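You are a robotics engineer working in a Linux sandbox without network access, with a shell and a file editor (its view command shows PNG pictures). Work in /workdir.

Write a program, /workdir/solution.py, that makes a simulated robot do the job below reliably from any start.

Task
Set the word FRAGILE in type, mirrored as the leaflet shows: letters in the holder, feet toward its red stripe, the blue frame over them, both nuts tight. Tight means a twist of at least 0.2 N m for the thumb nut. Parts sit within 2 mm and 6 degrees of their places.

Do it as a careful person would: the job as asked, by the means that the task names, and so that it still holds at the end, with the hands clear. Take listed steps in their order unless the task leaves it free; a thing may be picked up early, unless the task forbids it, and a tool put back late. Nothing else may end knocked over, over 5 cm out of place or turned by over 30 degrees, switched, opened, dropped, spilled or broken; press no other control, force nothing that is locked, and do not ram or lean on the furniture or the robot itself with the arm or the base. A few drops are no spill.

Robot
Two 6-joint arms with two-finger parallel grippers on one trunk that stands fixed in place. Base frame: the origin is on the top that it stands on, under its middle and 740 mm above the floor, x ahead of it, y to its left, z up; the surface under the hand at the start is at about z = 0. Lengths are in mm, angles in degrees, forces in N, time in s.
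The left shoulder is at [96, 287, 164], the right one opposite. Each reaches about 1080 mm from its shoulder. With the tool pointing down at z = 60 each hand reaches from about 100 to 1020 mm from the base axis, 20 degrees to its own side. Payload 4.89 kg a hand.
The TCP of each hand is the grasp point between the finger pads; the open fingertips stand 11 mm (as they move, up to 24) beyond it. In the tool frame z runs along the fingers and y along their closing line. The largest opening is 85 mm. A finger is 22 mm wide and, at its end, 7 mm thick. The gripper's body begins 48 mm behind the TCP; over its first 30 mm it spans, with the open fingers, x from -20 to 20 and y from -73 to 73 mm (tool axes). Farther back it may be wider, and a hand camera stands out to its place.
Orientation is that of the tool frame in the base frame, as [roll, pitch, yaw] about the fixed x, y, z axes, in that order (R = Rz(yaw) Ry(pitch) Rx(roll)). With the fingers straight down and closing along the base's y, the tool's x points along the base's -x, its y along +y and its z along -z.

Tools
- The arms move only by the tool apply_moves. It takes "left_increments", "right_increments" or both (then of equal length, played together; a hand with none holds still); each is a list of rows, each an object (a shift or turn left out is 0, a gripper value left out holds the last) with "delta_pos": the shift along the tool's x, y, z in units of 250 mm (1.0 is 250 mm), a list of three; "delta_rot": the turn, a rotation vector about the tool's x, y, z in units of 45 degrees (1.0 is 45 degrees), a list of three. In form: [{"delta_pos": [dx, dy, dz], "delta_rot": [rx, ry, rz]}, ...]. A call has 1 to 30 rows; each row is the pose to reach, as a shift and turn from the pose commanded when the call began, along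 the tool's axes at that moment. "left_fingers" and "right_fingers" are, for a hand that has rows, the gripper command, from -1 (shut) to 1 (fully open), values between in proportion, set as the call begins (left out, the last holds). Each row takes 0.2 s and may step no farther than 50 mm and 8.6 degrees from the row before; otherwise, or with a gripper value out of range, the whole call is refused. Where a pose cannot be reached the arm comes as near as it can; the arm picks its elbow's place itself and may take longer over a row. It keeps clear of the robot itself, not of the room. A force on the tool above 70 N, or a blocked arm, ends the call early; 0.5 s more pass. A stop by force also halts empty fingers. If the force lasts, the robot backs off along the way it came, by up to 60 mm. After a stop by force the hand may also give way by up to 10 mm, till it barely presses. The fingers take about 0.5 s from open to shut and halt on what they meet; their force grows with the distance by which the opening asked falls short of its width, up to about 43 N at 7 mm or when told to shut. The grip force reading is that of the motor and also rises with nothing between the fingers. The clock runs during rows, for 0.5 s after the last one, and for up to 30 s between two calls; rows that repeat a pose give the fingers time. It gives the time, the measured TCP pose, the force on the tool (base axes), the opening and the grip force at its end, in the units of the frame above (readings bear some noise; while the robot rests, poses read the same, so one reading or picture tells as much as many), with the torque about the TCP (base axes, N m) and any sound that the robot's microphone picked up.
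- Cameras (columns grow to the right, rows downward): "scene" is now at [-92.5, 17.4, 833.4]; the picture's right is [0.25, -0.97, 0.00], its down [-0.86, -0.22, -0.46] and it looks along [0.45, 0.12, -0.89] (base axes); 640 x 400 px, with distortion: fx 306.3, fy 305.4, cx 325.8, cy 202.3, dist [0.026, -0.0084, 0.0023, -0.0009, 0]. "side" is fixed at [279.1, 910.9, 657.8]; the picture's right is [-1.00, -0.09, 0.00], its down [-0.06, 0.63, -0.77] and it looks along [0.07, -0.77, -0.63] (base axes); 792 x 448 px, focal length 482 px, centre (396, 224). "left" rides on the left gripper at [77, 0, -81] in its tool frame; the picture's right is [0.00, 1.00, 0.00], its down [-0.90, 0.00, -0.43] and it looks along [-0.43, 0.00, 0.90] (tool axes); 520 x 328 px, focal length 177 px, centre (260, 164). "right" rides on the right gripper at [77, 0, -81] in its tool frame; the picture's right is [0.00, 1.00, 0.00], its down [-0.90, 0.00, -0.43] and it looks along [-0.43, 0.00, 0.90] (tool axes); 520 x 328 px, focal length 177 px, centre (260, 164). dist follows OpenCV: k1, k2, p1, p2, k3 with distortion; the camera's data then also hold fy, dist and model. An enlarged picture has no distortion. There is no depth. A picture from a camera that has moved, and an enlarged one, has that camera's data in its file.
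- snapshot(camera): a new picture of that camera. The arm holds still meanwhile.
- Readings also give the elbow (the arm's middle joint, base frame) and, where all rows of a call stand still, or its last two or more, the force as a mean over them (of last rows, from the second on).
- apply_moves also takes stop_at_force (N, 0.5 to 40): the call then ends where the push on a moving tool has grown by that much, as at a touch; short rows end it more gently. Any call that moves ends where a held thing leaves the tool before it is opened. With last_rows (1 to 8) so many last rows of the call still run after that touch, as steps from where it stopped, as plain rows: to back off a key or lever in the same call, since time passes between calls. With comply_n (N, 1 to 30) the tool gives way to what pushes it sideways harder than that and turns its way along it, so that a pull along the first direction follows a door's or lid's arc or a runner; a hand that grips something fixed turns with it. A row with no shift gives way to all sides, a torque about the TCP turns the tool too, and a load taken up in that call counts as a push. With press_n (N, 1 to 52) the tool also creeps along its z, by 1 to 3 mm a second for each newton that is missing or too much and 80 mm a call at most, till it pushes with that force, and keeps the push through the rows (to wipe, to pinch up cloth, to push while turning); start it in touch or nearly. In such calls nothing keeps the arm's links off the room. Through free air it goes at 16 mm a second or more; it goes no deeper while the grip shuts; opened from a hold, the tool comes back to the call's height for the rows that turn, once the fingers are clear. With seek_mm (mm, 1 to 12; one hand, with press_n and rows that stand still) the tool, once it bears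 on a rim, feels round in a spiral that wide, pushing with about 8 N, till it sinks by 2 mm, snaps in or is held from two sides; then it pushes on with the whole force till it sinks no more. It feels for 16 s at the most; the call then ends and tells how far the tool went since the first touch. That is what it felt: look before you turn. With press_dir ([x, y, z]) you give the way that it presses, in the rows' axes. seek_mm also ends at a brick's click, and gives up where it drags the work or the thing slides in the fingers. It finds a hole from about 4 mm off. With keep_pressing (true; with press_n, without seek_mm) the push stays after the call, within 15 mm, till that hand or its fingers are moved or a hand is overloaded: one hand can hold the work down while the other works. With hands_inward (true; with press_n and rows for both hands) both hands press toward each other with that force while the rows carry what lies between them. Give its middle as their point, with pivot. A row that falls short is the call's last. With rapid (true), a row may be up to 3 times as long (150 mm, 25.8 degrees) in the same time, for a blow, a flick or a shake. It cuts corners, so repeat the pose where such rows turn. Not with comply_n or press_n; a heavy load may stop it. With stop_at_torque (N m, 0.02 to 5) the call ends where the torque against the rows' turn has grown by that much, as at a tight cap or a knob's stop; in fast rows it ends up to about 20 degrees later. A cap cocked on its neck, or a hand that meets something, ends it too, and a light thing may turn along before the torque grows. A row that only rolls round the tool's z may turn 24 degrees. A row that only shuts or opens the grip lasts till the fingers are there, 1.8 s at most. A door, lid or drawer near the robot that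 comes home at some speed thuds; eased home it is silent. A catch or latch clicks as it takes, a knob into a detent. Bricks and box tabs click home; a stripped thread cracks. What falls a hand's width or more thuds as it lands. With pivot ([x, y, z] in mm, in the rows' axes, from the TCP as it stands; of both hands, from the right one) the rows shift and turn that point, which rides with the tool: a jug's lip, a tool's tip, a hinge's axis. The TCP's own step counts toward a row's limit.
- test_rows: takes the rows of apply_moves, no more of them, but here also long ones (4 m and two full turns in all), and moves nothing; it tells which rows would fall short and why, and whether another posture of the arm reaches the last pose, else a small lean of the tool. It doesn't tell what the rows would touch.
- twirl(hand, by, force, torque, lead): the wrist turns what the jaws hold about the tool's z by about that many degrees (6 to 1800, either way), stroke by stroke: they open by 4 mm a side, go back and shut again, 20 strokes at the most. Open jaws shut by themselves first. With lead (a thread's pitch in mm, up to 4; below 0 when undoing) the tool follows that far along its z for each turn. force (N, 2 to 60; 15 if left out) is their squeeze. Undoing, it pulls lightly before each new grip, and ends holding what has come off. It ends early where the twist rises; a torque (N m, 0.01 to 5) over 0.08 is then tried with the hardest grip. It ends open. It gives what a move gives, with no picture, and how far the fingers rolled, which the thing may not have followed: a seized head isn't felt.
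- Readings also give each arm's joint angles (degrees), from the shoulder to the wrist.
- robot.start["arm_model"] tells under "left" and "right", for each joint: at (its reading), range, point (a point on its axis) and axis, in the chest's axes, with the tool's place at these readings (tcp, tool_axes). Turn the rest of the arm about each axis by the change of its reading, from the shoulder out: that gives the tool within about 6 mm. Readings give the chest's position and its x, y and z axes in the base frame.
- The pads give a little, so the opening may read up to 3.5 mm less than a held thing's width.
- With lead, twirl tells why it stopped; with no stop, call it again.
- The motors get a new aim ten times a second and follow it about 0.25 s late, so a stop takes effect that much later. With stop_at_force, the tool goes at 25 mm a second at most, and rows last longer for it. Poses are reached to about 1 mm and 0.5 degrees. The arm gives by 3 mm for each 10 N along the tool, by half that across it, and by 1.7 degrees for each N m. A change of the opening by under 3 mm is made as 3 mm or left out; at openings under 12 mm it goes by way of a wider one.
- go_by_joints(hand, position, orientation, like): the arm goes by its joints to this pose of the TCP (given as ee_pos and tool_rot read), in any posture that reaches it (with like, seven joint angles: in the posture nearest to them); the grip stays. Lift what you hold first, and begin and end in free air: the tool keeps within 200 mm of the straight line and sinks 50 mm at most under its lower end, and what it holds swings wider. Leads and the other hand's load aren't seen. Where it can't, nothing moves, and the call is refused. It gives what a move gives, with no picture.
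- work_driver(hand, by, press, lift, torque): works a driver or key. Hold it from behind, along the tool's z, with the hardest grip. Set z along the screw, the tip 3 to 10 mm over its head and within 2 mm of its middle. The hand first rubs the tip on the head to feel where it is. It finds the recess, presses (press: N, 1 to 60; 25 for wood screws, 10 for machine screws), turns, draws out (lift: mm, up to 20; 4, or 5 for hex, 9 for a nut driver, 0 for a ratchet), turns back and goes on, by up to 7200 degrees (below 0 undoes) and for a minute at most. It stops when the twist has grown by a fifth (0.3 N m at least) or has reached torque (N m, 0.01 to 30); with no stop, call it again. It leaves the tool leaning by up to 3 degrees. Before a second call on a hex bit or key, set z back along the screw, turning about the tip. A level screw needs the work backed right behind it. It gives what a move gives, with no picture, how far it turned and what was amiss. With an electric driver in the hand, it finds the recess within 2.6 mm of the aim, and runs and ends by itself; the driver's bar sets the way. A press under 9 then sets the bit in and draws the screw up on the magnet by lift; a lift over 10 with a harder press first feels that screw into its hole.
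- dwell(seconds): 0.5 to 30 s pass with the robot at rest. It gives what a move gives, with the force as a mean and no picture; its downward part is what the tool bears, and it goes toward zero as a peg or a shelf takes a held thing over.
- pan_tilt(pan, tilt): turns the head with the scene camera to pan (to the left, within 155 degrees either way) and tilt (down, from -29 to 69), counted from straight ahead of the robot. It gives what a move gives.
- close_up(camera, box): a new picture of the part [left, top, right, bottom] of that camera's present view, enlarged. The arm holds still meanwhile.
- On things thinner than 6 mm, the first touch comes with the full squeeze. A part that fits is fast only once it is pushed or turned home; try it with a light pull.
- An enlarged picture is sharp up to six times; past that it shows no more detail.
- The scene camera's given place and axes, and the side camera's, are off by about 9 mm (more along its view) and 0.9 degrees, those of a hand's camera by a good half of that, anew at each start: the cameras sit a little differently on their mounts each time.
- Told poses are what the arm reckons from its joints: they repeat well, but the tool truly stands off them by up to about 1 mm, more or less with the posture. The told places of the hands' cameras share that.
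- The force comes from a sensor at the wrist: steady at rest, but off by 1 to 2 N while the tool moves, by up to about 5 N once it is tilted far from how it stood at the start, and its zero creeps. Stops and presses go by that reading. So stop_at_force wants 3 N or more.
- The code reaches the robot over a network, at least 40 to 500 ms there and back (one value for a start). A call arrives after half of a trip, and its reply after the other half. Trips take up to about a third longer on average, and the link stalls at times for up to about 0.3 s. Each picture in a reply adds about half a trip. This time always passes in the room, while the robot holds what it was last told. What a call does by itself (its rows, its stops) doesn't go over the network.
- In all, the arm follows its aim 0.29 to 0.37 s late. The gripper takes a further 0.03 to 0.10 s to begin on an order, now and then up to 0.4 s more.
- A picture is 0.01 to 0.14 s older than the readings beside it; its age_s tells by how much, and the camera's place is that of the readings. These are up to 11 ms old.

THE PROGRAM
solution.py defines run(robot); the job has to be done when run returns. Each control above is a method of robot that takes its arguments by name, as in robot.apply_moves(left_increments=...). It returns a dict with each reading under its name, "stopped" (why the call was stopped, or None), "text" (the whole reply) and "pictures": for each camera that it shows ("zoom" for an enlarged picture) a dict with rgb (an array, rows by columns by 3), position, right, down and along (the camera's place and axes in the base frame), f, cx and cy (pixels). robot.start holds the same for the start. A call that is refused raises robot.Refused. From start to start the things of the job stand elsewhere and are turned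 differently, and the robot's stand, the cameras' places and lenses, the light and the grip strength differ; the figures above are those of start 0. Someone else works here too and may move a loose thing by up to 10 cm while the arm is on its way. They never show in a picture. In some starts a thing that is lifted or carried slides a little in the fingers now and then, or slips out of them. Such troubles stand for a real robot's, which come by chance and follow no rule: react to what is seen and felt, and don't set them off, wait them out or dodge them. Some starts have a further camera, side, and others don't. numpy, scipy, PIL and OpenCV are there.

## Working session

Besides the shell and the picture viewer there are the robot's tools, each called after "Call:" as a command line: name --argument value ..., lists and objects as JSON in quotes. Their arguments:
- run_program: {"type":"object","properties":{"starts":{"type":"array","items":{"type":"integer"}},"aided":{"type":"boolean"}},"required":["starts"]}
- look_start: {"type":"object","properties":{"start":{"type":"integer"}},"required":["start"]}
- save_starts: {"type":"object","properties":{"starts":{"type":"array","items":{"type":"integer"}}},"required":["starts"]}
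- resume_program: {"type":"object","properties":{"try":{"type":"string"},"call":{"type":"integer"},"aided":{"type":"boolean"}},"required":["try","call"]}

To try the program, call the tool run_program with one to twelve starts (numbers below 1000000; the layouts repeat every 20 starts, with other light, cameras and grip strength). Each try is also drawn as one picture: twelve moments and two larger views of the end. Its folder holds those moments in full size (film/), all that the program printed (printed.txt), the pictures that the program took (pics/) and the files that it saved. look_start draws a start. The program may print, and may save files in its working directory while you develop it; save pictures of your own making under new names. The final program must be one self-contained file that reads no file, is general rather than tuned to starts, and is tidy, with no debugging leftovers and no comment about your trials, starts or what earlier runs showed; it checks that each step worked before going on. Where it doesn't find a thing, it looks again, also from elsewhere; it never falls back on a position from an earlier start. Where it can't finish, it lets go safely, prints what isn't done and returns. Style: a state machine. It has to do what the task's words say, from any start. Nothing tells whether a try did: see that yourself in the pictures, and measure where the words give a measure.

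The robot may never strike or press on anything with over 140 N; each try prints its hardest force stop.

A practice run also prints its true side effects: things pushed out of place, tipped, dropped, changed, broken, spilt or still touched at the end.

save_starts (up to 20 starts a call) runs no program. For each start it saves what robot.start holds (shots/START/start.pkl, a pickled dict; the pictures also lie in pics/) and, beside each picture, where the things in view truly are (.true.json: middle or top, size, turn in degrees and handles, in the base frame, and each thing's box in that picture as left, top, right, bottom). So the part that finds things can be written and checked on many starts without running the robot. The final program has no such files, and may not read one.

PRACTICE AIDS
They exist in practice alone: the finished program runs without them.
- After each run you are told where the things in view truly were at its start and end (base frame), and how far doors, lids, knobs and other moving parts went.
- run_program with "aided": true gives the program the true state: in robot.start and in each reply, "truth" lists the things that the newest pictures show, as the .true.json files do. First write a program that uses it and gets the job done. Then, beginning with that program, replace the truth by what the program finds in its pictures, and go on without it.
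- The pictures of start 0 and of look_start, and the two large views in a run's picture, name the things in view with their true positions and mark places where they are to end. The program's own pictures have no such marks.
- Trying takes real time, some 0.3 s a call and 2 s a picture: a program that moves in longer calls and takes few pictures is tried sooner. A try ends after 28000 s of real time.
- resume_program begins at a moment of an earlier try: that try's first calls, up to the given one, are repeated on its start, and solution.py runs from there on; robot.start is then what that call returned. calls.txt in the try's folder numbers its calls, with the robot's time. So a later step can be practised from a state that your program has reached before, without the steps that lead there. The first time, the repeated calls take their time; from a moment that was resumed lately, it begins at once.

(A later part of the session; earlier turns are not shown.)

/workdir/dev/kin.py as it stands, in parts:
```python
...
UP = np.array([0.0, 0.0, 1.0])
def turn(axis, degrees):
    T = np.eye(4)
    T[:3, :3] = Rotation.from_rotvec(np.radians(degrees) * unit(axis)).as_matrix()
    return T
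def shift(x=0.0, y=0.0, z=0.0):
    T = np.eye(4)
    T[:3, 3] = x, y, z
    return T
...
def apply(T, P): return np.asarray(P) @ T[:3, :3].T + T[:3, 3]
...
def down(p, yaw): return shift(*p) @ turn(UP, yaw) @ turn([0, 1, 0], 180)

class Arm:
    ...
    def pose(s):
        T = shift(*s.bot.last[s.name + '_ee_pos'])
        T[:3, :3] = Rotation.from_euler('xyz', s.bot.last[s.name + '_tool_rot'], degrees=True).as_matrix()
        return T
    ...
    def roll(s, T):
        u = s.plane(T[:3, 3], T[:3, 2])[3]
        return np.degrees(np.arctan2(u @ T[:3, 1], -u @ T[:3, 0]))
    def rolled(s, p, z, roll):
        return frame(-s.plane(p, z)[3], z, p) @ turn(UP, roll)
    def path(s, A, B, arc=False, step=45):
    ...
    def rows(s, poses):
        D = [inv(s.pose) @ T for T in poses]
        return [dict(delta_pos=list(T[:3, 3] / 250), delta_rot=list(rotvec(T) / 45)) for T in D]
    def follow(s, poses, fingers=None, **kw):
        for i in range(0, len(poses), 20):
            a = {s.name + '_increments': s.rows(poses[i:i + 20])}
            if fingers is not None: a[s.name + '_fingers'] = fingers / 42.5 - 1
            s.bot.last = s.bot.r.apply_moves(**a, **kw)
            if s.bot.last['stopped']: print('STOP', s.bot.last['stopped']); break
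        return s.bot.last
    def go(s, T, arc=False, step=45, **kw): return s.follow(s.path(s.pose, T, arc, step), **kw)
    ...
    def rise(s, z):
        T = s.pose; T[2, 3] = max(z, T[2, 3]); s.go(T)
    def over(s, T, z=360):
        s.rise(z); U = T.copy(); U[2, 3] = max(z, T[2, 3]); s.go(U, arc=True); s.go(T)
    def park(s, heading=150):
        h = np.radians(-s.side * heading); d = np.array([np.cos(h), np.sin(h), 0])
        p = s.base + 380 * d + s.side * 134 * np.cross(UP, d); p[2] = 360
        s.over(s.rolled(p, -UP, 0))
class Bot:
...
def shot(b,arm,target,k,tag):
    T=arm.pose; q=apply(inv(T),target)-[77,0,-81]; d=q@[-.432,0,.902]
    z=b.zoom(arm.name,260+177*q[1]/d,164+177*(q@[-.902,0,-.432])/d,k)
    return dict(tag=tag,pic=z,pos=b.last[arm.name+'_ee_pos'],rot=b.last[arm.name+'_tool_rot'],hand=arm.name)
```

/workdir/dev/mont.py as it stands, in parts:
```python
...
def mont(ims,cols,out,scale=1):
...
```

```bash
cd /workdir; cat dev/geo.py; cat dev/g2.py; cat dev/g3.py; cat dev/mont.py dev/truth.py dev/base.py dev/ortho.py
```

```text
import numpy as np, cv2, pickle
from scipy.spatial import ConvexHull
from scipy.optimize import least_squares
from scipy.spatial.transform import Rotation as Rot
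from base import rpy
def box(x0,x1,y0,y1,z0,z1): return np.array([[x,y,z] for x in (x0,x1) for y in (y0,y1) for z in (z0,z1)],float)
def hull_edges(V):
    h=ConvexHull(V); eq=np.unique(np.round(h.equations,5),axis=0)
    on=np.abs(V@eq[:,:3].T+eq[:,3])<1e-2
    E=[(i,j) for i in range(len(V)) for j in range(i) if (on[i]&on[j]).sum()>=2]
    return eq,E
def hidden(P,eye,planes):
    hid=np.zeros(len(P),bool); d=eye-P
    for eq in planes:
        a=P@eq[:,:3].T+eq[:,3]+0.05; b=d@eq[:,:3].T
        with np.errstate(divide='ignore',invalid='ignore'): t=-a/b
        lo=np.where(b<0,t,0).max(1).clip(0); hi=np.where(b>0,t,1).min(1)
        hid|=(lo<hi)&~((b==0)&(a>0)).any(1)
    return hid
def camera(c,pos,rot,he):
    """camera corrected by hand-eye he (tool frame)"""
    R=rpy(rot); A=np.stack([c['right'],c['down'],c['along']],1)
    dR=R@Rot.from_rotvec(he[3:6],degrees=True).as_matrix()@R.T
    return c['position']+R@he[:3], dR@A, c['f']*(1+he[6]/100),c['cx'],c['cy']
def proj(cam,P):
    q=(P-cam[0])@cam[1]
    return q[:,:2]/q[:,2:]*cam[2]+[cam[3],cam[4]]
def feat(rgb):
    return cv2.GaussianBlur(np.sqrt(rgb.astype(np.float32)+4),(0,0),0.8)
def search(F,uv,n,K):
    s=np.arange(-K-1,K+1.01,0.5); t=np.stack([-n[:,1],n[:,0]],1)
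    prof=0
    for o in (-2,0,2):
        q=(uv[:,None]+n[:,None]*s[None,:,None]+t[:,None]*o-0.5).astype(np.float32)
        prof=prof+cv2.remap(F,q[...,0],q[...,1],cv2.INTER_LINEAR,borderMode=cv2.BORDER_REPLICATE)/3
    g=np.linalg.norm(prof[:,2:]-prof[:,:-2],axis=2); s=s[1:-1]
    pk=(g[:,1:-1]>=g[:,2:])&(g[:,1:-1]>g[:,:-2])
    sc=pk*np.minimum(g[:,1:-1],2.0)*np.exp(-0.5*(s[1:-1]/(0.6*K))**2)
    i=sc.argmax(1)+1; r=np.arange(len(uv))
    a,b,c=g[r,i-1],g[r,i],g[r,i+1]
    off=s[i]+0.5*np.clip(0.5*(a-c)/np.minimum(a-2*b+c,-1e-6),-1,1)
    return off,np.where(sc.max(1)>0,b,0)
def joint_fit(views,build,par,free,Ks,spacing=2.0,verbose=True):
    """views: list of (view, key); build(par,key)->(solids,R,t, wires)"""
    for K in Ks:
        obs=[]
        for v,key in views:
            solids,R,t,wires=build(par,key); he=np.array([par['he%d'%i] for i in range(7)])
            cam=camera(v['pic'],v['pos'],v['rot'],he)
            info=[hull_edges(V) for V in solids]
            A=[];B=[];T=[];base=0
            for V,(eq,E) in zip(solids+wires,info+[(None,[(i,(i+1)%len(w)) for i in range(len(w))]) for w in wires]):
                for i,j in E:
                    L=np.linalg.norm(V[i]-V[j]); m=int(max(L-1.5,0)/spacing)+1
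                    if L<1.2: continue
                    for k in range(m): A.append(base+i);B.append(base+j);T.append((k+0.5)/m)
                base+=len(V)
            A,B,T=np.array(A),np.array(B),np.array(T)[:,None]; V=np.vstack(solids+wires)
            P=V[A]*(1-T)+V[B]*T; D=V[B]-V[A]; D/=np.linalg.norm(D,axis=1)[:,None]
            ok=~hidden(P,(cam[0]-t)@R,[i[0] for i in info])
            uv=proj(cam,P@R.T+t); tg=proj(cam,(P+0.1*D)@R.T+t)-uv; tg/=np.linalg.norm(tg,axis=1)[:,None]; n=np.stack([tg[:,1],-tg[:,0]],1)
            H,W=v['pic']['rgb'].shape[:2]
            ok&=(uv>3).all(1)&(uv<[W-3,H-3]).all(1)
            if 'F' not in v: v['F']=feat(v['pic']['rgb'])
            off,g=search(v['F'],uv[ok],n[ok],K)
            good=g>0.25; idx=np.where(ok)[0][good]
            v['dbg']=(uv[ok],uv[idx]+n[idx]*off[good,None])
            obs.append((v,key,A[idx],B[idx],T[idx],uv[idx]+n[idx]*off[good,None],n[idx]))
        x0=np.array([par[k] for k in free])
        def res(x):
            p=dict(par); p.update(zip(free,x)); he=np.array([p['he%d'%i] for i in range(7)]); out=[(x-x0)*0.5]; cache={}
            for v,key,A,B,T,m,n in obs:
                if key not in cache:
                    s,R,t,w=build(p,key); cache[key]=np.vstack(s+w)@R.T+t
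                V=cache[key]
                uv=proj(camera(v['pic'],v['pos'],v['rot'],he),V[A]*(1-T)+V[B]*T)
                out.append(((uv-m)*n).sum(1))
            return np.concatenate(out)
        r=least_squares(res,x0,loss='cauchy',f_scale=max(K/5,0.5),max_nfev=12)
        par.update(zip(free,r.x))
        if verbose: print(K,len(r.fun),np.median(np.abs(r.fun)).round(3))
    return par
def overlay(v,k=2):
    im=cv2.resize(np.ascontiguousarray(v['pic']['rgb'][...,::-1]),None,fx=k,fy=k,interpolation=cv2.INTER_CUBIC)
    for u in v['dbg'][0]: cv2.circle(im,(int(u[0]*k),int(u[1]*k)),1,(0,0,255),-1)
    return im
def Rz(a): return Rot.from_euler('z',a,degrees=True).as_matrix()
from g1 import *
par=pickle.load(open('/tmp/par1.pkl','rb'))
par.update(pitch=23.6,p0=112,pw=22,rl=82.6,r0=18.8,sx=124,dw=0.9)
he=['he%d'%i for i in range(6)]
joint_fit(V,build,par,he+['hx','hy','hyaw','hz','pitch','p0','pw','rl','sx','T'],[6,5,4],spacing=4)
dims='L W T p0 p1 pw ph rl r0 r1 rh rc pitch dw dh dc sx sh sr'.split()
joint_fit(V,build,par,he+['hx','hy','hyaw','hz']+dims,[4,4,3,3,3,2,2],spacing=3)
print({k:round(float(v),2) for k,v in par.items()})
pickle.dump(par,open('/tmp/par2.pkl','wb'))
mont([overlay(S[i],2)[:600,100:900] for i in (1,5,9,29)],2,'/tmp/v/a.png')
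from geo import *
from mont import mont
import g1
S=pickle.load(open('../runs/009_start0/views.pkl','rb')); S3=g1.S
par=pickle.load(open('/tmp/par2.pkl','rb')); he=['he%d'%i for i in range(6)]
par['hz']=0.5
joint_fit(g1.V,g1.build,par,he+['hx','hy','hyaw'],[3,2],spacing=4); HR={k:par[k] for k in he}
print({k:round(float(par[k]),2) for k in he+['hx','hy','hyaw']})
par.update({k:0 for k in he})
joint_fit([(s,'h') for s in S[:4]],g1.build,par,he+['hx','hy','hyaw'],[16,12,10,8,6,4,3,3,2],spacing=4,verbose=False); HL={k:par[k] for k in he}
print({k:round(float(par[k]),2) for k in he+['hx','hy','hyaw']})
# bake corrections into the pictures
def bake(s,H):
    c=camera(s['pic'],s['pos'],s['rot'],np.array([H[k] for k in he]+[0])); p=s['pic']
    p['position']=c[0]; p['right'],p['down'],p['along']=c[1].T
for s in S[:21]: bake(s,HL if s['hand']=='left' else HR)
for s in S3: bake(s,HR)
for s in S+S3: s.pop('F',None)
pickle.dump((S,S3),open('/tmp/baked.pkl','wb'))
tr=dict(g=(347,538,0,-1),e=(400,-16,0,86),i=(328,423,6,-85),r=(279,375,6,126),f=(428,220,0,146),l=(199,170,0,34),p=(388,307,6,-88),t=(268,423,6,-93),a=(437,406,3.5,-91))
par=dict(w=10.5,fl=18,fh=8,bl=14,bh=32,tw=9.8,tl=13.3,th=33.5); par.update({'he%d'%i:0 for i in range(7)})
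for k,v in tr.items(): par.update({k+'_x':v[0],k+'_y':v[1],k+'_z':v[2],k+'_a':v[3],k+'_t':-13 if k=='a' else 0})
def build(p,k):
    g=type('o',(),p)
    return [box(-g.w,g.w,-g.fl,g.fl,0,g.fh),box(-g.w,g.w,-g.bl,g.bl,g.fh,g.bh)],Rz(p[k+'_a'])@Rot.from_euler('x',p[k+'_t'],degrees=True).as_matrix(),np.array([p[k+'_x'],p[k+'_y'],p[k+'_z']]),[]
V=[(s,s['tag']) for s in S if len(s['tag'])==1]+[(S3[16],'l'),(S3[17],'l'),(S3[27],'e')]
free=[k+s for k in tr for s in('_x','_y','_a')]+['a_t','a_z']
joint_fit(V,build,par,free,[12,8,6],spacing=1.5)
joint_fit(V,build,par,free+['w','fl','fh','bl','bh'],[6,5,4,3,3],spacing=1.5)
print({k:round(float(v),2) for k,v in par.items()})
pickle.dump(par,open('/tmp/par3.pkl','wb'))
from ortho import ortho
ims=[]
for k in 'fragilept':
    s=[v for v,kk in V if kk==k][0]; _,R,t,_=build(par,k)
    im=ortho(s['pic'],t+R[:,2]*36,R[:,0],R[:,1],-11,11,-14,14,14); im=np.clip(im*(200/np.percentile(im,90)),0,255).astype(np.uint8)
    for x in range(-10,11,2):
        for y in range(-12,13,2): cv2.circle(im,(int((x+11)*14),int((14-y)*14)),2 if x%10==0 and y%10==0 else 1,(0,255,255),-1)
    ims.append(im)
ims.append(overlay(S3[27],1)[:,110:410])
mont(ims,5,'/tmp/v/a.png')
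import sys,cv2,numpy as np
def mont(ims,cols,out,scale=1):
    ims=[cv2.imread(i) if isinstance(i,str) else i for i in ims]
    h=max(i.shape[0] for i in ims); w=max(i.shape[1] for i in ims)
    rows=(len(ims)+cols-1)//cols
    M=np.zeros((rows*h,cols*w,3),np.uint8)
    for k,i in enumerate(ims):
        if i.ndim==2: i=cv2.cvtColor(i,cv2.COLOR_GRAY2BGR)
        M[k//cols*h:k//cols*h+i.shape[0],k%cols*w:k%cols*w+i.shape[1]]=i
    if scale!=1: M=cv2.resize(M,None,fx=scale,fy=scale,interpolation=cv2.INTER_CUBIC if scale>1 else cv2.INTER_AREA)
    cv2.imwrite(out,M)
if __name__=='__main__':
    mont(sys.argv[3:],int(sys.argv[1]),'/tmp/v/a.png',float(sys.argv[2]))
import json,glob
def truth(start):
    th={}
    for f in glob.glob(f'/workdir/shots/{start%20}/pics/*.true.json'):
        for t in json.load(open(f))['things']: th[(t['name'],tuple(t['centre']))]=t
    return list(th.values())
import numpy as np, cv2, pickle
from scipy.spatial.transform import Rotation as Rot

def rpy(a): return Rot.from_euler('xyz', a, degrees=True).as_matrix()
def down(yaw):
    return Rot.from_euler('z', yaw, degrees=True).as_matrix() @ np.diag([-1.,1.,-1.])
def project(c, P):
    d=np.atleast_2d(P)-c['position']
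    x=d@c['right']/(d@c['along']); y=d@c['down']/(d@c['along'])
    if 'dist' in c and c['dist'] is not None:
        k1,k2,p1,p2,k3=c['dist']; r=x*x+y*y; g=1+k1*r+k2*r*r+k3*r**3
        x,y=x*g+2*p1*x*y+p2*(r+2*x*x), y*g+p1*(r+2*y*y)+2*p2*x*y
    return np.stack([c['f']*x+c['cx'], c.get('fy',c['f'])*y+c['cy']],-1)
class Bot:
    def __init__(s, robot):
        s.r=robot; s.last=robot.start
    def pose(s,h): return np.array(s.last[h+'_ee_pos']), rpy(s.last[h+'_tool_rot'])
    def move(s,h,p,R=None,fingers=None,step=45,**kw):
        p0,R0=s.pose(h); R=R0 if R is None else R
        d=R0.T@(np.array(p,float)-p0); w=Rot.from_matrix(R0.T@R).as_rotvec(degrees=True)
        n=int(max(1,np.ceil(np.linalg.norm(d)/step),np.ceil(np.linalg.norm(w)/8)))
        if n>30:
            s.move(h,(p0+p)/2,R0@Rot.from_rotvec(w/2,degrees=True).as_matrix(),fingers,step); return s.move(h,p,R,fingers,step,**kw)
        rows=[dict(delta_pos=list(d*(i+1)/n/250),delta_rot=list(w*(i+1)/n/45)) for i in range(n)]
        a={h+'_increments':rows}
        if fingers is not None: a[h+'_fingers']=fingers
        s.last=s.r.apply_moves(**a,**kw)
        return s.last
    def zoom(s,cam,box):
        H,W=s.r.start['pictures'][cam]['rgb'].shape[:2]; box=np.clip(box,0,[W,H,W,H])
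        return s.r.close_up(camera=cam,box=[int(b) for b in box])['pictures']['zoom']
    def snap(s,cam):
        return s.r.snapshot(camera=cam)['pictures'][cam]
CAMP=np.array([77.,0,-81])
def view(b,h,target,yaw,dist,ang,boxw,tag,store,tilt=0):
    """camera sees target at angle ang from the tool axis (toward the TCP)"""
    R=down(yaw)@Rot.from_euler('y',tilt,degrees=True).as_matrix()
    a=np.radians(ang); ray=np.array([-np.sin(a),0,np.cos(a)])
    p=np.array(target,float)-R@(CAMP+ray*dist)
    r=b.move(h,p,R)
    r=b.last=b.r.dwell(seconds=0.5)
    u=260; v=164+177*np.tan(a-np.radians(25.6))
    w=boxw; hh=w*328/520
    v=min(max(v,hh/2),328-hh/2)
    z=b.zoom(h,[u-w/2,v-hh/2,u+w/2,v+hh/2])
    store.append(dict(tag=tag,pic=z,pos=r[h+'_ee_pos'],rot=r[h+'_tool_rot'],joints=r[h+'_joint angles'],hand=h))
    print(tag,np.round(p,1),r[h+'_ee_pos'],r[h+'_tool_rot'],r['stopped'])
import numpy as np, cv2
from base import project
def ortho(c,origin,ex,ey,x0,x1,y0,y1,s):
    xs=np.arange(x0,x1,1/s); ys=np.arange(y1,y0,-1/s)
    X,Y=np.meshgrid(xs,ys)
    P=np.array(origin)+X[...,None]*ex+Y[...,None]*ey
    uv=project(c,P.reshape(-1,3)).reshape(*X.shape,2).astype(np.float32)-0.5
    return cv2.remap(np.ascontiguousarray(c['rgb'][...,::-1]),uv[...,0],uv[...,1],cv2.INTER_CUBIC)
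```

```bash
cd /workdir; cat dev/g1.py; ls /tmp/*.pkl /tmp/v; cat solution.py | tail -50; python -c "
import json
d=json.load(open('shots/0/pics/000_scene.true.json'))
print(d.keys())
for t in d['things']: print(t)
"; ls shots/0/pics
```

```text
from geo import *
from mont import mont
S=pickle.load(open('../runs/003_start0/views.pkl','rb'))
par=dict(hx=304,hy=74,hz=0,hyaw=76,L=140,W=28,T=12,p0=110,p1=136,pw=24,ph=20,rl=81,r0=18.5,r1=26,rh=20,rc=2,rcz=3,pitch=23,dw=0.7,dh=20,dc=2,sx=123,sh=40,sr=2.2)
par.update({'he%d'%i:0 for i in range(7)})
def build(p,key):
    g=type('o',(),p)
    s=[box(-g.L,g.L,-g.W,g.W,0,g.T)]; w=[]
    for k in (-1,1):
        s.append(box(k*g.p0,k*g.p1,-g.pw,g.pw,g.T,g.ph))
        s.append(np.array([[x,k*y,z] for x in (-g.rl,g.rl) for y,z in ((g.r0,g.T),(g.r1,g.T),(g.r1,g.rh),(g.r0+g.rc,g.rh),(g.r0,g.rh-g.rcz))]))
        a=np.arange(10)*np.pi/5; w.append(np.stack([k*g.sx+g.sr*np.cos(a),g.sr*np.sin(a),a*0+g.sh],1))
    for i in range(8):
        c=(i-3.5)*g.pitch
        s.append(np.array([[c+x,y,z] for y in (-g.r0-1,g.r0+1) for x,z in ((-g.dw,g.T),(g.dw,g.T),(g.dw,g.dh-g.dc),(0,g.dh),(-g.dw,g.dh-g.dc))]))
    return s,Rz(g.hyaw),np.array([g.hx,g.hy,g.hz]),w
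V=[(S[i],'h') for i in list(range(16))+[29,30]]
if __name__=='__main__':
    he=['he%d'%i for i in range(6)]
    joint_fit(V,build,par,he+['hx','hy','hyaw'],[20,16,12,10,8,6],spacing=4)
    print({k:round(v,2) for k,v in par.items()})
    pickle.dump(par,open('/tmp/par1.pkl','wb'))
    mont([overlay(S[i],1) for i in (0,1,3,5,6,7,9,29,30)],3,'/tmp/v/a.png')
/tmp/baked.pkl
/tmp/par1.pkl
/tmp/par2.pkl
/tmp/par3.pkl

/tmp/v:
a.png
b.png
m0.png
m12.png
m18.png
m6.png
        h = np.radians(-s.side * heading); d = np.array([np.cos(h), np.sin(h), 0])
        p = s.base + 380 * d + s.side * 134 * np.cross(UP, d); p[2] = 360
        s.over(s.rolled(p, -UP, 0))
class Bot:
    def __init__(s, robot):
        s.r = robot; s.last = robot.start; s.left = Arm(s, 'left'); s.right = Arm(s, 'right')
    def zoom(s, cam, u, v, k):
        H, W = s.r.start['pictures'][cam]['rgb'].shape[:2]; w, h = W / k, H / k
        u = np.clip(u - w / 2, 0, W - w); v = np.clip(v - h / 2, 0, H - h)
        return s.r.close_up(camera=cam, box=[float(u), float(v), float(u + w), float(v + h)])['pictures']['zoom']
    def snap(s, cam): return s.r.snapshot(camera=cam)['pictures'][cam]
def project(c, P):
    d=np.atleast_2d(P)-c['position']
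    return np.stack([c['f']*(d@c['right'])/(d@c['along'])+c['cx'], c['f']*(d@c['down'])/(d@c['along'])+c['cy']],-1)
def lookpose(target,yaw,dist,ang,tilt=0):
    T=down([0,0,0],yaw)@turn([0,1,0],tilt); a=np.radians(ang)
    T[:3,3]=np.array(target,float)-T[:3,:3]@(np.array([77.,0,-81])+dist*np.array([-np.sin(a),0,np.cos(a)]))
    return T
def shot(b,arm,target,k,tag):
    T=arm.pose; q=apply(inv(T),target)-[77,0,-81]; d=q@[-.432,0,.902]
    z=b.zoom(arm.name,260+177*q[1]/d,164+177*(q@[-.902,0,-.432])/d,k)
    return dict(tag=tag,pic=z,pos=b.last[arm.name+'_ee_pos'],rot=b.last[arm.name+'_tool_rot'],hand=arm.name)
def both(b,pl,pr):
    n=max(len(pl),len(pr)); pl=pl+[pl[-1]]*(n-len(pl)); pr=pr+[pr[-1]]*(n-len(pr))
    for i in range(0,n,20):
        b.last=b.r.apply_moves(left_increments=b.left.rows(pl[i:i+20]),right_increments=b.right.rows(pr[i:i+20]))
        if b.last['stopped']: print(b.last['stopped'])
def parkpath(s,heading):
    h = np.radians(-s.side * heading); d = np.array([np.cos(h), np.sin(h), 0])
    p = s.base + 380 * d + s.side * 134 * np.cross(UP, d); p[2] = 360
    A=s.pose; U=A.copy(); U[2,3]=360
    return s.path(A,U)+s.path(U,s.rolled(p,-UP,0),arc=True)
def run(robot):
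    import time; t0=time.time()
    b=Bot(robot)
    both(b,parkpath(b.left,150),parkpath(b.right,100))
    t1=time.time()
    robot.pan_tilt(pan=0,tilt=62); r=robot.snapshot(camera='scene'); c=r['pictures']['scene']; truth=r['truth']
    uv=project(c,[[x,y,0] for x in (20,620) for y in (-460,570)]); lo,hi=uv.min(0),uv.max(0)
    k=min(6,1700/c['f']); size=np.array([640,400])/k; ov=60*c['f']/950
    n=np.ceil((hi-lo-ov)/(size-ov)).astype(int)
    tiles=[]
    P=project(c,[t['centre'] for t in truth+robot.start['truth'] if 'leaflet' not in t['name']])
    for v in np.linspace(lo[1]+size[1]/2,hi[1]-size[1]/2,n[1]):
        for u in np.linspace(lo[0]+size[0]/2,hi[0]-size[0]/2,n[0]):
            if (np.abs(P-[u,v])<size/2).all(1).any(): tiles.append(b.zoom('scene',u,v,k))
    m=project(c,[[370,20,0]])[0]
    mid=b.zoom('scene',m[0],m[1],560/c['f'])
    print(c['f'],n,len(tiles),round(t1-t0),round(time.time()-t1),time.strftime('%X'))
    pickle.dump(dict(wide=c,mid=mid,tiles=tiles,truth=truth+robot.start['truth']),open('scene.pkl','wb'))
dict_keys(['time_s', 'things'])
{'name': 'type holder', 'centre': [304.0, 74.0, 20.0], 'size': [280.0, 56.0, 40.0], 'yaw': 76.0, 'tilt': 0, 'foot_top_z': [0.0, 40.0], 'box': [297, 187, 389, 242]}
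{'name': 'letter g type', 'centre': [347.0, 538.0, 18.0], 'size': [21.0, 36.0, 36.0], 'yaw': -1.0, 'tilt': 0, 'foot_top_z': [0.0, 36.0]}
{'name': 'letter e type', 'centre': [400.0, -16.0, 18.0], 'size': [21.0, 36.0, 36.0], 'yaw': 86.0, 'tilt': 0, 'foot_top_z': [0.0, 36.0], 'box': [372, 184, 382, 200]}
{'name': 'letter i type', 'centre': [328.0, 423.0, 24.0], 'size': [21.0, 36.0, 36.0], 'yaw': -85.0, 'tilt': 0, 'foot_top_z': [6.0, 42.0], 'box': [230, 173, 241, 187]}
{'name': 'letter r type', 'centre': [279.0, 375.0, 24.0], 'size': [21.0, 36.0, 36.0], 'yaw': 126.0, 'tilt': 0, 'foot_top_z': [6.0, 42.0], 'box': [237, 189, 249, 204]}
{'name': 'letter f type', 'centre': [428.0, 220.0, 18.0], 'size': [21.0, 36.0, 36.0], 'yaw': 146.0, 'tilt': 0, 'foot_top_z': [0.0, 36.0], 'box': [300, 162, 312, 175]}
{'name': 'letter l type', 'centre': [199.0, 170.0, 18.0], 'size': [21.0, 36.0, 36.0], 'yaw': 34.0, 'tilt': 0, 'foot_top_z': [0.0, 36.0], 'box': [294, 230, 308, 243]}
{'name': 'letter a type', 'centre': [441.0, 406.0, 21.0], 'size': [21.0, 36.0, 36.0], 'yaw': -91.0, 'tilt': 13, 'foot_top_z': [0.0, 43.0], 'box': [248, 146, 259, 160]}
{'name': 'clamp frame', 'centre': [328.0, -135.0, 22.0], 'size': [272.0, 48.0, 8.0], 'yaw': 0.0, 'tilt': 0, 'foot_top_z': [18.0, 26.0], 'box': [399, 180, 428, 267]}
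{'name': 'thumb nut', 'centre': [288.0, -220.0, 13.0], 'size': [26.0, 26.0, 13.0], 'yaw': 90.0, 'tilt': 0, 'foot_top_z': [6.0, 19.0], 'box': [437, 236, 447, 246]}
{'name': 'thumb nut', 'centre': [339.0, -230.0, 13.0], 'size': [26.0, 26.0, 13.0], 'yaw': 9.0, 'tilt': 0, 'foot_top_z': [6.0, 19.0], 'box': [442, 220, 452, 230]}
{'name': 'type leaflet', 'centre': [573.0, 90.0, 133.0], 'size': [420.0, 193.0, 265.0], 'yaw': -90.0, 'tilt': 0, 'foot_top_z': [0.0, 266.0], 'box': [287, 55, 439, 180]}
{'name': 'clamp board', 'centre': [328.0, -175.0, 9.0], 'size': [170.0, 300.0, 18.0], 'yaw': -90.0, 'tilt': 0, 'foot_top_z': [0.0, 18.0], 'box': [390, 178, 459, 284]}
{'name': 'letter p type', 'centre': [388.0, 307.0, 24.0], 'size': [21.0, 36.0, 36.0], 'yaw': -88.0, 'tilt': 0, 'foot_top_z': [6.0, 42.0], 'box': [271, 165, 282, 179]}
{'name': 'type board', 'centre': [328.0, 365.0, 3.0], 'size': [190.0, 200.0, 6.0], 'yaw': -90.0, 'tilt': 0, 'foot_top_z': [0.0, 6.0], 'box': [229, 155, 291, 221]}
{'name': 'letter t type', 'centre': [268.0, 423.0, 24.0], 'size': [21.0, 36.0, 36.0], 'yaw': -93.0, 'tilt': 0, 'foot_top_z': [6.0, 42.0]}
000_left.json
000_left.png
000_left.true.json
000_right.json
000_right.png
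000_right.true.json
000_scene.json
000_scene.png
000_scene.true.json
000_side.json
000_side.png
000_side.true.json
```

View /workdir/start0/pics/000_scene.png

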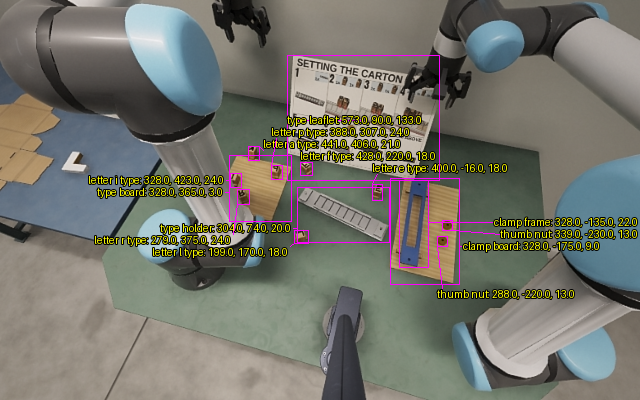

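```bash
cd /workdir/dev; mkdir -p data; cp /tmp/*.pkl data/; rm -f /tmp/v/a.png; python -c "
import pickle,numpy as np,cv2
from mont import mont
S,S3=pickle.load(open('data/baked.pkl','rb'))
ims=[S3[i]['pic']['rgb'][...,::-1].copy() for i in (1,5,9,16,19,20,22,26,27,29,23,31)]
mont(ims,3,'/tmp/v/a.png',1)
print([(i,s['tag']) for i,s in enumerate(S3)])
"
```

```text
[(0, 'holder'), (1, 'holder-1'), (2, 'holder0'), (3, 'holder1'), (4, 'holder'), (5, 'holder-1'), (6, 'holder0'), (7, 'holder1'), (8, 'holder'), (9, 'holder-1'), (10, 'holder0'), (11, 'holder1'), (12, 'holder'), (13, 'holder-1'), (14, 'holder0'), (15, 'holder1'), (16, 'L'), (17, 'L'), (18, 'L'), (19, 'frame'), (20, 'frame-1'), (21, 'frame1'), (22, 'nut'), (23, 'frame'), (24, 'frame-1'), (25, 'frame1'), (26, 'nut'), (27, 'Eside'), (28, 'nutside'), (29, 'studside'), (30, 'tmp'), (31, 'stripe')]
```

View /tmp/v/a.png

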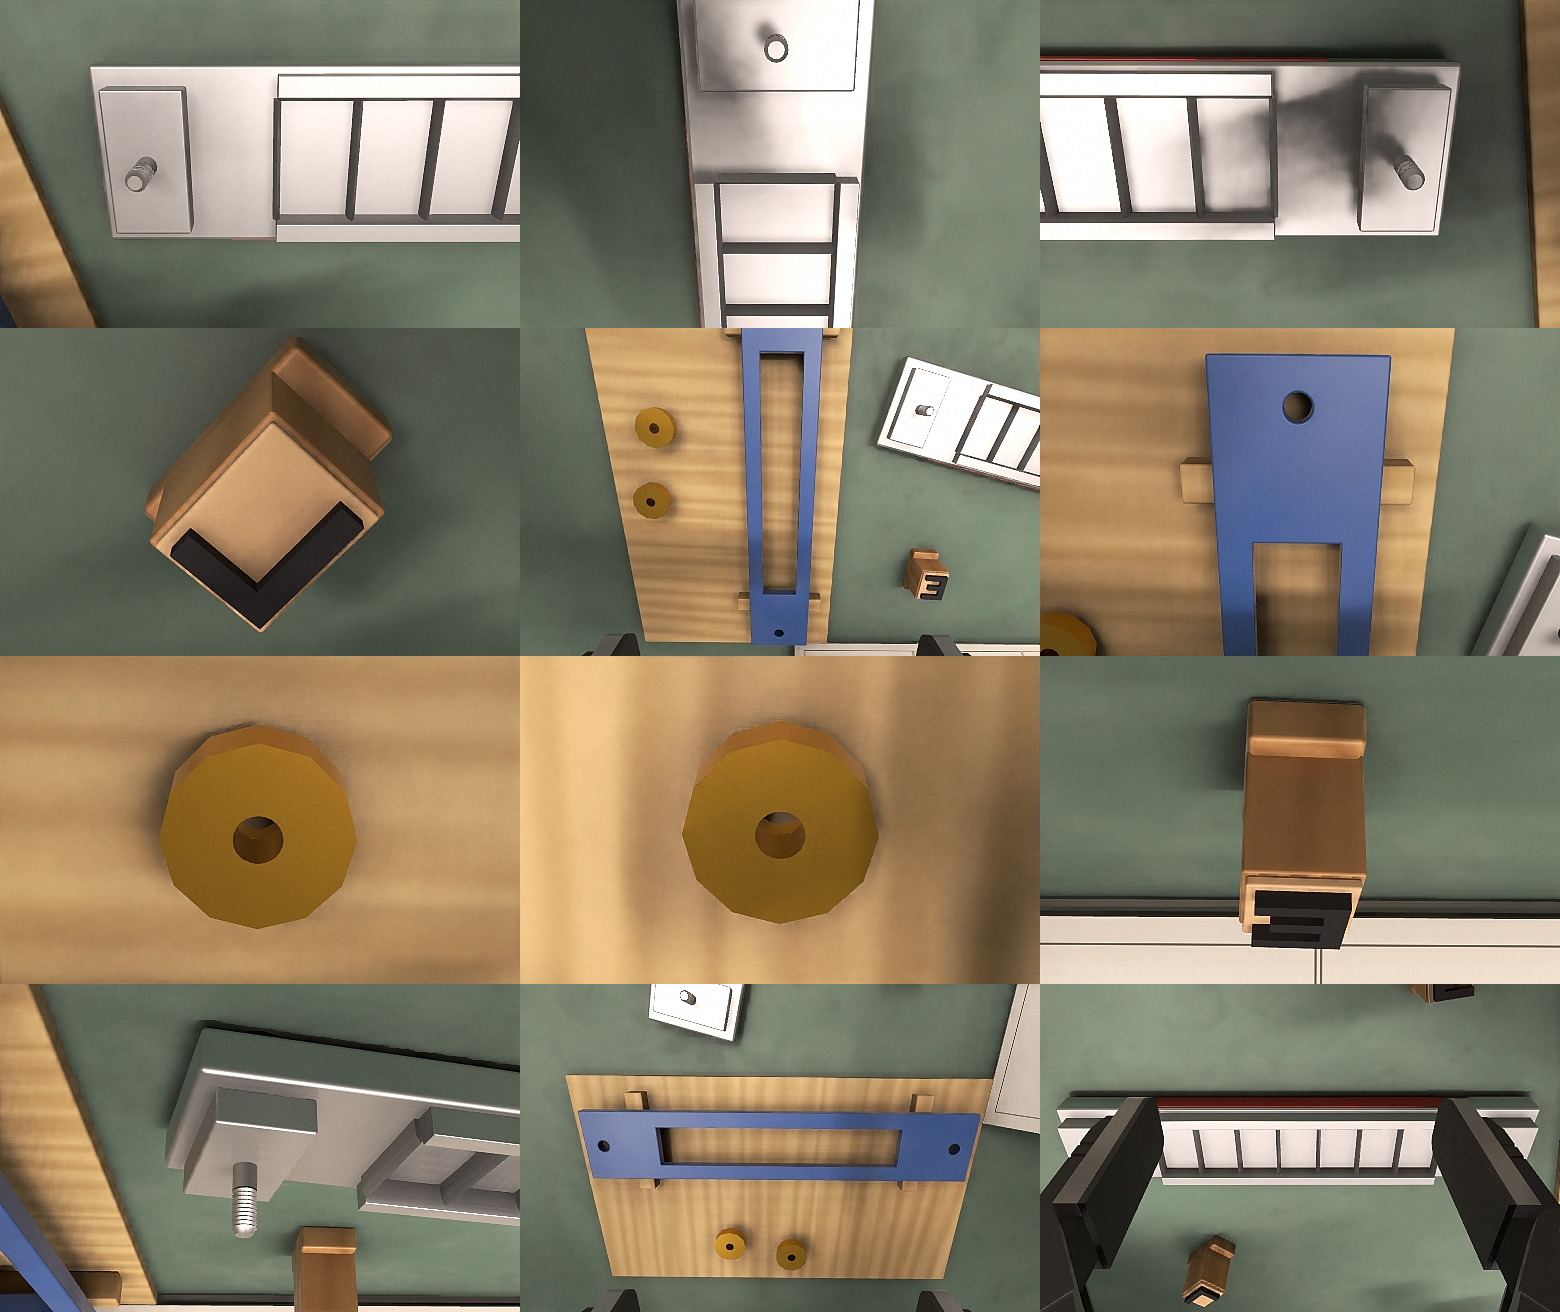

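```bash
cd /workdir/dev; cat > x1.py <<'EOF'
def both(b,pl,pr):
    n=max(len(pl),len(pr)); pl=pl+[pl[-1]]*(n-len(pl)); pr=pr+[pr[-1]]*(n-len(pr))
    for i in range(0,n,20):
        b.last=b.r.apply_moves(left_increments=b.left.rows(pl[i:i+20]),right_increments=b.right.rows(pr[i:i+20]))
        if b.last['stopped']: print(b.last['stopped'])
def parkpath(s,heading):
    h = np.radians(-s.side * heading); d = np.array([np.cos(h), np.sin(h), 0])
    p = s.base + 380 * d + s.side * 134 * np.cross(UP, d); p[2] = 360
    A=s.pose; U=A.copy(); U[2,3]=360
    return s.path(A,U)+s.path(U,s.rolled(p,-UP,0),arc=True)
def say(b,a,tag):
    l=b.last; n=a.name
    print(tag,round(l['time_s'],1),l[n+'_ee_pos'],l[n+'_tool_rot'],'F',l[n+'_wrist_force'],'M',l[n+'_moment'],'w',l[n+'_width'],l[n+'_gripper_force'],l['stopped'])
def grip(a,w,n=3): a.follow([a.pose]*n,fingers=w)
def lower(a,z,force=5,step=3):
    T=a.pose; U=T.copy(); U[2,3]=z
    return a.follow(a.path(T,U,step=step),stop_at_force=force)
def at(T,z): U=T.copy(); U[2,3]=z; return U
EOF
cat > x1run.py <<'EOF'
def run(robot):
    b=Bot(robot); S=[]
    both(b,parkpath(b.left,60),b.right.path(b.right.pose,at(b.right.pose,360)))
    a=b.right
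    a.over(down([200,-20,60],0))
    for w in (85,48,26):
        grip(a,w); a.go(down([200,-20,34],0)); lower(a,0,3,1); say(b,a,'touch%d'%w); b.last=robot.dwell(seconds=0.5); say(b,a,' ')
        a.rise(40)
    H=shift(304,74,0)@turn(UP,76)
    L=dict(e=(400,-16,0,86),f=(428,220,0,146),r=(279,375,6,126),a=(437,406,3.5,-91),g=(347,538,0,-1),i=(328,423,6,-85),l=(199,170,0,34))
    for k in 'efragil':
        x,y,z,yaw=L[k]
        if k=='f': b.right.park(60)
        a=b.right if k=='e' else b.left
        O=shift(x,y,z)@turn(UP,yaw)@turn([1,0,0],-13 if k=='a' else 0)
        P=H@shift(72-24*'fragile'.index(k),0,14)
        G=min([down([0,0,37.7],s) for s in (0,180)],key=lambda G:max(abs(a.roll(O@G)),abs(a.roll(P@G))))
        print(k,a.roll(O@G),a.roll(P@G))
        grip(a,40,1)
        a.over(O@shift(0,0,50)@G,130 if a.pose[2,3]<200 else 300); S.append(shot(b,a,O[:3,3]+[0,0,25],2.5,k+'pre'))
        a.go(O@G,step=20); say(b,a,'down'); grip(a,0); say(b,a,'grip'); S.append(shot(b,a,apply(a.pose,[0,0,20]),2.5,k+'grip'))
        a.over(P@shift(0,0,45)@G,130); S.append(shot(b,a,apply(a.pose,[0,0,35]),2,k+'hover'))
        a.go(P@shift(0,0,12)@G); say(b,a,'near'); lower(a,49,6,1.5); say(b,a,'in'); b.last=robot.dwell(seconds=0.5); say(b,a,' ')
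        S.append(shot(b,a,apply(a.pose,[0,0,25]),2,k+'in'))
        grip(a,36); a.rise(130)
    pickle.dump(S,open('views.pkl','wb'))
    b.left.park(60)
    r=robot.snapshot(camera='scene')
EOF
cat kin.py x1.py x1run.py > ../solution.py
```

```text
(no output)
```

Call:
run_program --starts '[0]' --aided true

```text
start 0: the program ran to its end; ended at 209 s after 157 calls; force stops 0; side effects: none; picture: runs/011_start0/film.png
truly, at the start (base frame, mm): type holder middle [304.0, 74.0, 20.0], turned 76.0 degrees; letter g type middle [347.0, 538.0, 18.0], turned -1.0 degrees; letter e type middle [400.0, -16.0, 18.0], turned 86.0 degrees; letter i type middle [328.0, 423.0, 24.0], turned -85.0 degrees; letter r type middle [279.0, 375.0, 24.0], turned 126.0 degrees; letter f type middle [428.0, 220.0, 18.0], turned 146.0 degrees; letter l type middle [199.0, 170.0, 18.0], turned 34.0 degrees; letter a type middle [441.0, 406.0, 21.0], turned -91.0 degrees; clamp frame middle [328.0, -135.0, 22.0], turned 0.0 degrees; thumb nut middle [288.0, -220.0, 13.0], turned 90.0 degrees; thumb nut middle [339.0, -230.0, 13.0], turned 9.0 degrees; type leaflet middle [573.0, 90.0, 133.0], turned -90.0 degrees; clamp board middle [328.0, -175.0, 9.0], turned -90.0 degrees; letter p type middle [388.0, 307.0, 24.0], turned -88.0 degrees; type board middle [328.0, 365.0, 3.0], turned -90.0 degrees; letter t type middle [268.0, 423.0, 24.0], turned -93.0 degrees
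truly, at the end (base frame, mm): type holder middle [304.0, 74.0, 20.0], turned 76.0 degrees; letter g type middle [304.0, 74.0, 32.0], turned 76.0 degrees; letter e type middle [287.0, 4.0, 32.0], turned 76.0 degrees; letter i type middle [298.0, 51.0, 32.0], turned 76.0 degrees; letter r type middle [316.0, 120.0, 32.0], turned 76.0 degrees; letter f type middle [430.0, 170.0, 18.0], turned 148.0 degrees; letter l type middle [293.0, 27.0, 32.0], turned 76.0 degrees; letter a type middle [310.0, 97.0, 32.0], turned 76.0 degrees; clamp frame middle [328.0, -135.0, 22.0], turned 0.0 degrees; thumb nut middle [288.0, -220.0, 13.0], turned 90.0 degrees; thumb nut middle [339.0, -230.0, 13.0], turned 9.0 degrees; mailer leaflet middle [569.0, 925.0, 133.0], turned -90.0 degrees; letter t type middle [268.0, 423.0, 24.0], turned -93.0 degrees
[0.2, 0.7, 0.8] M [-0.07, 0.01, -0.01] w 24.8 41.9 None
near 148.2 [304.2, 74.0, 64.2] [179.7, 0.1, -103.9] F [-0.3, 0.1, 1.0] M [-0.01, -0.04, 0.01] w 24.8 43.4 None
STOP stopped in row 11 (left hand): the force on the tool changed by as much as was asked; the commanded pose now lies on the row's line, as far along as the tool got
in 151.2 [304.0, 73.4, 51.7] [179.7, 0.1, -103.8] F [0.0, -0.9, 0.7] M [-0.01, -0.03, 0.02] w 24.8 42.8 stopped in row 11 (left hand): the force on the tool changed by as much as was asked; the commanded pose now lies on the row's line, as far along as the tool got
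  152.3 [303.8, 73.6, 51.7] [179.7, -0.1, -103.8] F [0.5, -3.7, 0.0] M [-0.06, 0.02, 0.03] w 24.8 42.7 None
i -64.31429538298148 64.56968736025533
down 161.9 [328.4, 423.5, 43.8] [179.9, 0.1, -84.7] F [0.6, 0.0, 0.4] M [-0.02, 0.09, -0.02] w 39.6 0.0 None
grip 163.6 [328.3, 423.5, 44.0] [-180.0, 0.1, -84.7] F [0.3, -0.5, 0.6] M [0.05, 0.03, -0.01] w 25.3 42.8 None
near 173.5 [298.8, 50.4, 64.1] [-179.9, 0.1, 75.6] F [0.5, 0.2, -0.3] M [-0.02, 0.05, 0.0] w 25.3 43.0 None
STOP stopped in row 11 (left hand): the force on the tool changed by as much as was asked; the commanded pose now lies on the row's line, as far along as the tool got
in 176.5 [298.4, 50.1, 51.8] [-179.9, 0.3, 75.6] F [0.5, -0.4, 1.5] M [-0.04, 0.04, 0.0] w 24.8 42.6 stopped in row 11 (left hand): the force on the tool changed by as much as was asked; the commanded pose now lies on the row's line, as far along as the tool got
  177.5 [298.4, 50.1, 51.8] [-179.9, 0.3, 75.6] F [0.5, 0.0, 1.2] M [-0.03, 0.03, 0.0] w 24.8 42.8 None
l 113.00275080370159 61.69725823449139
down 186.8 [199.7, 170.2, 37.5] [179.8, 0.1, 34.3] F [0.4, 0.6, 0.4] M [-0.08, 0.06, -0.02] w 39.6 0.0 None
grip 188.3 [199.6, 170.2, 37.5] [179.8, 0.1, 34.3] F [0.0, 0.0, 0.9] M [0.0, 0.0, -0.02] w 25.3 43.2 None
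near 193.7 [292.3, 27.3, 63.5] [179.8, 0.4, 76.3] F [0.0, 0.6, 1.3] M [-0.1, 0.0, 0.0] w 24.8 42.4 None
STOP stopped in row 10 (left hand): the force on the tool changed by as much as was asked; the commanded pose now lies on the row's line, as far along as the tool got
in 196.8 [293.1, 27.0, 51.4] [179.8, 0.3, 76.3] F [0.1, 0.9, 0.9] M [-0.09, 0.0, -0.03] w 24.8 42.6 stopped in row 10 (left hand): the force on the tool changed by as much as was asked; the commanded pose now lies on the row's line, as far along as the tool got
  197.9 [293.1, 27.0, 51.4] [179.8, 0.3, 76.3] F [0.1, 0.8, 0.7] M [-0.09, 0.01, -0.02] w 24.8 43.1 None
```

```bash
cd /workdir; sed -e 's/stopped in row.*/STOP/' runs/011_start0/printed.txt | grep -v '^STOP' | head -34 | cut -c1-150; cd dev; rm -f /tmp/v/a.png; python -c "
import pickle,numpy as np,cv2
from mont import mont
S=pickle.load(open('../runs/011_start0/views.pkl','rb'))
ims=[S[i]['pic']['rgb'][...,::-1].copy() for i in (0,1,2,3,4,12,13,14,15,24,26,27)]
mont(ims,3,'/tmp/v/a.png',1)
"
```

```text
touch85 17.4 [200.3, -19.0, 11.1] [-179.8, 0.1, 180.0] F [0.2, -0.4, 1.4] M [0.04, 0.03, 0.03] w 85.1 0.5 STOP
  18.5 [200.3, -19.0, 11.2] [-179.8, 0.1, 180.0] F [0.2, -0.5, 1.4] M [0.06, 0.02, 0.02] w 85.1 0.3 None
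touch48 25.5 [200.1, -19.7, 21.5] [-179.8, 0.1, 180.0] F [0.0, -0.1, 1.0] M [0.0, 0.02, 0.0] w 48.1 0.1 STOP
  26.6 [200.1, -19.7, 21.5] [-179.8, 0.1, 180.0] F [0.1, -0.4, 0.7] M [0.04, 0.03, 0.0] w 48.1 0.1 None
touch26 33.1 [199.8, -19.9, 24.1] [-179.8, 0.1, 180.0] F [-0.1, -0.3, 0.7] M [0.03, 0.02, 0.0] w 26.0 0.0 STOP
  34.1 [199.8, -19.9, 24.1] [-179.8, 0.1, 180.0] F [-0.1, -0.1, 0.5] M [0.0, 0.03, 0.0] w 26.0 0.1 None
e -50.76223799412576 -30.265864311749198
down 42.8 [400.3, -15.8, 37.5] [179.8, -0.1, -94.0] F [0.3, -0.8, 0.3] M [0.13, 0.05, 0.02] w 40.0 0.0 None
grip 44.3 [400.3, -15.8, 37.6] [-179.7, 0.0, -93.9] F [0.6, -0.3, 0.5] M [0.02, 0.08, 0.01] w 24.8 42.6 None
near 48.9 [286.8, 4.5, 63.7] [179.8, 0.1, -103.8] F [0.0, -0.3, 0.5] M [0.08, 0.01, 0.0] w 24.8 43.5 None
in 51.8 [286.7, 4.4, 51.4] [179.8, 0.1, -103.8] F [0.3, 0.2, 1.3] M [0.02, 0.03, -0.01] w 24.8 42.8 STOP
  52.9 [286.6, 4.4, 51.4] [179.8, 0.1, -103.8] F [0.3, 0.2, 0.7] M [0.01, 0.03, 0.0] w 24.8 42.1 None
f 24.14509376377851 78.06582302665164
down 71.5 [428.7, 220.5, 38.0] [180.0, 0.1, 145.7] F [-0.2, 0.3, 1.0] M [-0.05, -0.01, -0.01] w 40.0 0.1 None
grip 73.0 [428.7, 220.6, 37.9] [180.0, 0.1, 145.7] F [-0.3, 0.2, 0.8] M [-0.03, -0.04, 0.0] w 0.0 35.2 None
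near 79.0 [321.1, 143.3, 64.0] [-179.9, -0.1, 76.1] F [-0.2, 0.2, 0.6] M [-0.02, -0.03, 0.01] w 0.0 34.6 None
in 81.7 [321.7, 143.3, 48.7] [-179.9, 0.0, 76.0] F [0.4, 0.6, 0.1] M [-0.09, 0.07, -0.01] w 0.0 34.5 None
  82.7 [321.7, 143.3, 48.7] [-179.9, 0.0, 76.0] F [-0.1, 0.7, 0.1] M [-0.1, 0.0, -0.01] w 0.0 34.5 None
r 79.26818496334197 74.38397570330483
down 92.0 [279.9, 375.4, 56.3] [179.7, -0.1, 126.1] F [0.3, 0.7, 0.7] M [-0.11, 0.04, 0.01] w 40.0 0.1 None
grip 93.5 [279.9, 375.4, 56.3] [179.7, -0.1, 126.1] F [0.2, 0.4, 0.7] M [-0.07, 0.06, 0.0] w 24.8 42.1 None
near 98.9 [316.1, 120.4, 63.9] [180.0, 0.0, 76.1] F [-0.2, -0.4, 1.6] M [-0.17, 0.07, 0.0] w 24.8 43.3 None
in 100.2 [316.1, 120.3, 63.9] [179.9, -0.1, 76.0] F [0.8, 0.3, 0.8] M [-0.14, 0.04, -0.01] w 24.8 42.3 STOP
  101.2 [316.0, 120.3, 63.9] [179.9, -0.1, 76.0] F [0.7, 0.8, 0.5] M [-0.15, 0.06, -0.02] w 24.8 43.2 None
a -73.62800243791924 70.90766301382628
down 114.8 [445.7, 405.4, 40.1] [167.1, -0.3, -91.1] F [0.5, -1.3, 1.3] M [0.2, 0.02, -0.08] w 39.6 0.0 None
grip 116.3 [445.7, 405.4, 40.2] [167.1, -0.3, -91.1] F [0.2, -0.8, 1.6] M [0.14, 0.0, -0.07] w 24.8 42.4 None
near 125.9 [310.1, 98.2, 63.7] [179.8, 0.0, 75.9] F [0.0, 0.7, 0.0] M [-0.1, -0.01, -0.01] w 24.8 42.5 None
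in 128.7 [310.2, 97.1, 51.4] [179.8, 0.0, 75.9] F [-0.3, 0.7, 1.6] M [-0.11, 0.0, -0.01] w 24.8 43.1 STOP
  129.8 [310.2, 97.1, 51.4] [179.8, 0.0, 75.9] F [-0.1, 0.8, 0.9] M [-0.13, 0.0, 0.0] w 24.8 42.7 None
g 48.97754628398239 -112.36249861036939
down 140.2 [347.2, 538.3, 38.0] [180.0, 0.1, 178.7] F [0.2, 0.4, 0.6] M [-0.04, 0.02, 0.0] w 39.6 0.2 None
grip 141.8 [347.2, 538.3, 38.1] [180.0, 0.1, 178.7] F [0.2, 0.7, 0.8] M [-0.07, 0.01, -0.01] w 24.8 41.9 None
near 148.2 [304.2, 74.0, 64.2] [179.7, 0.1, -103.9] F [-0.3, 0.1, 1.0] M [-0.01, -0.04, 0.01] w 24.8 43.4 None
```

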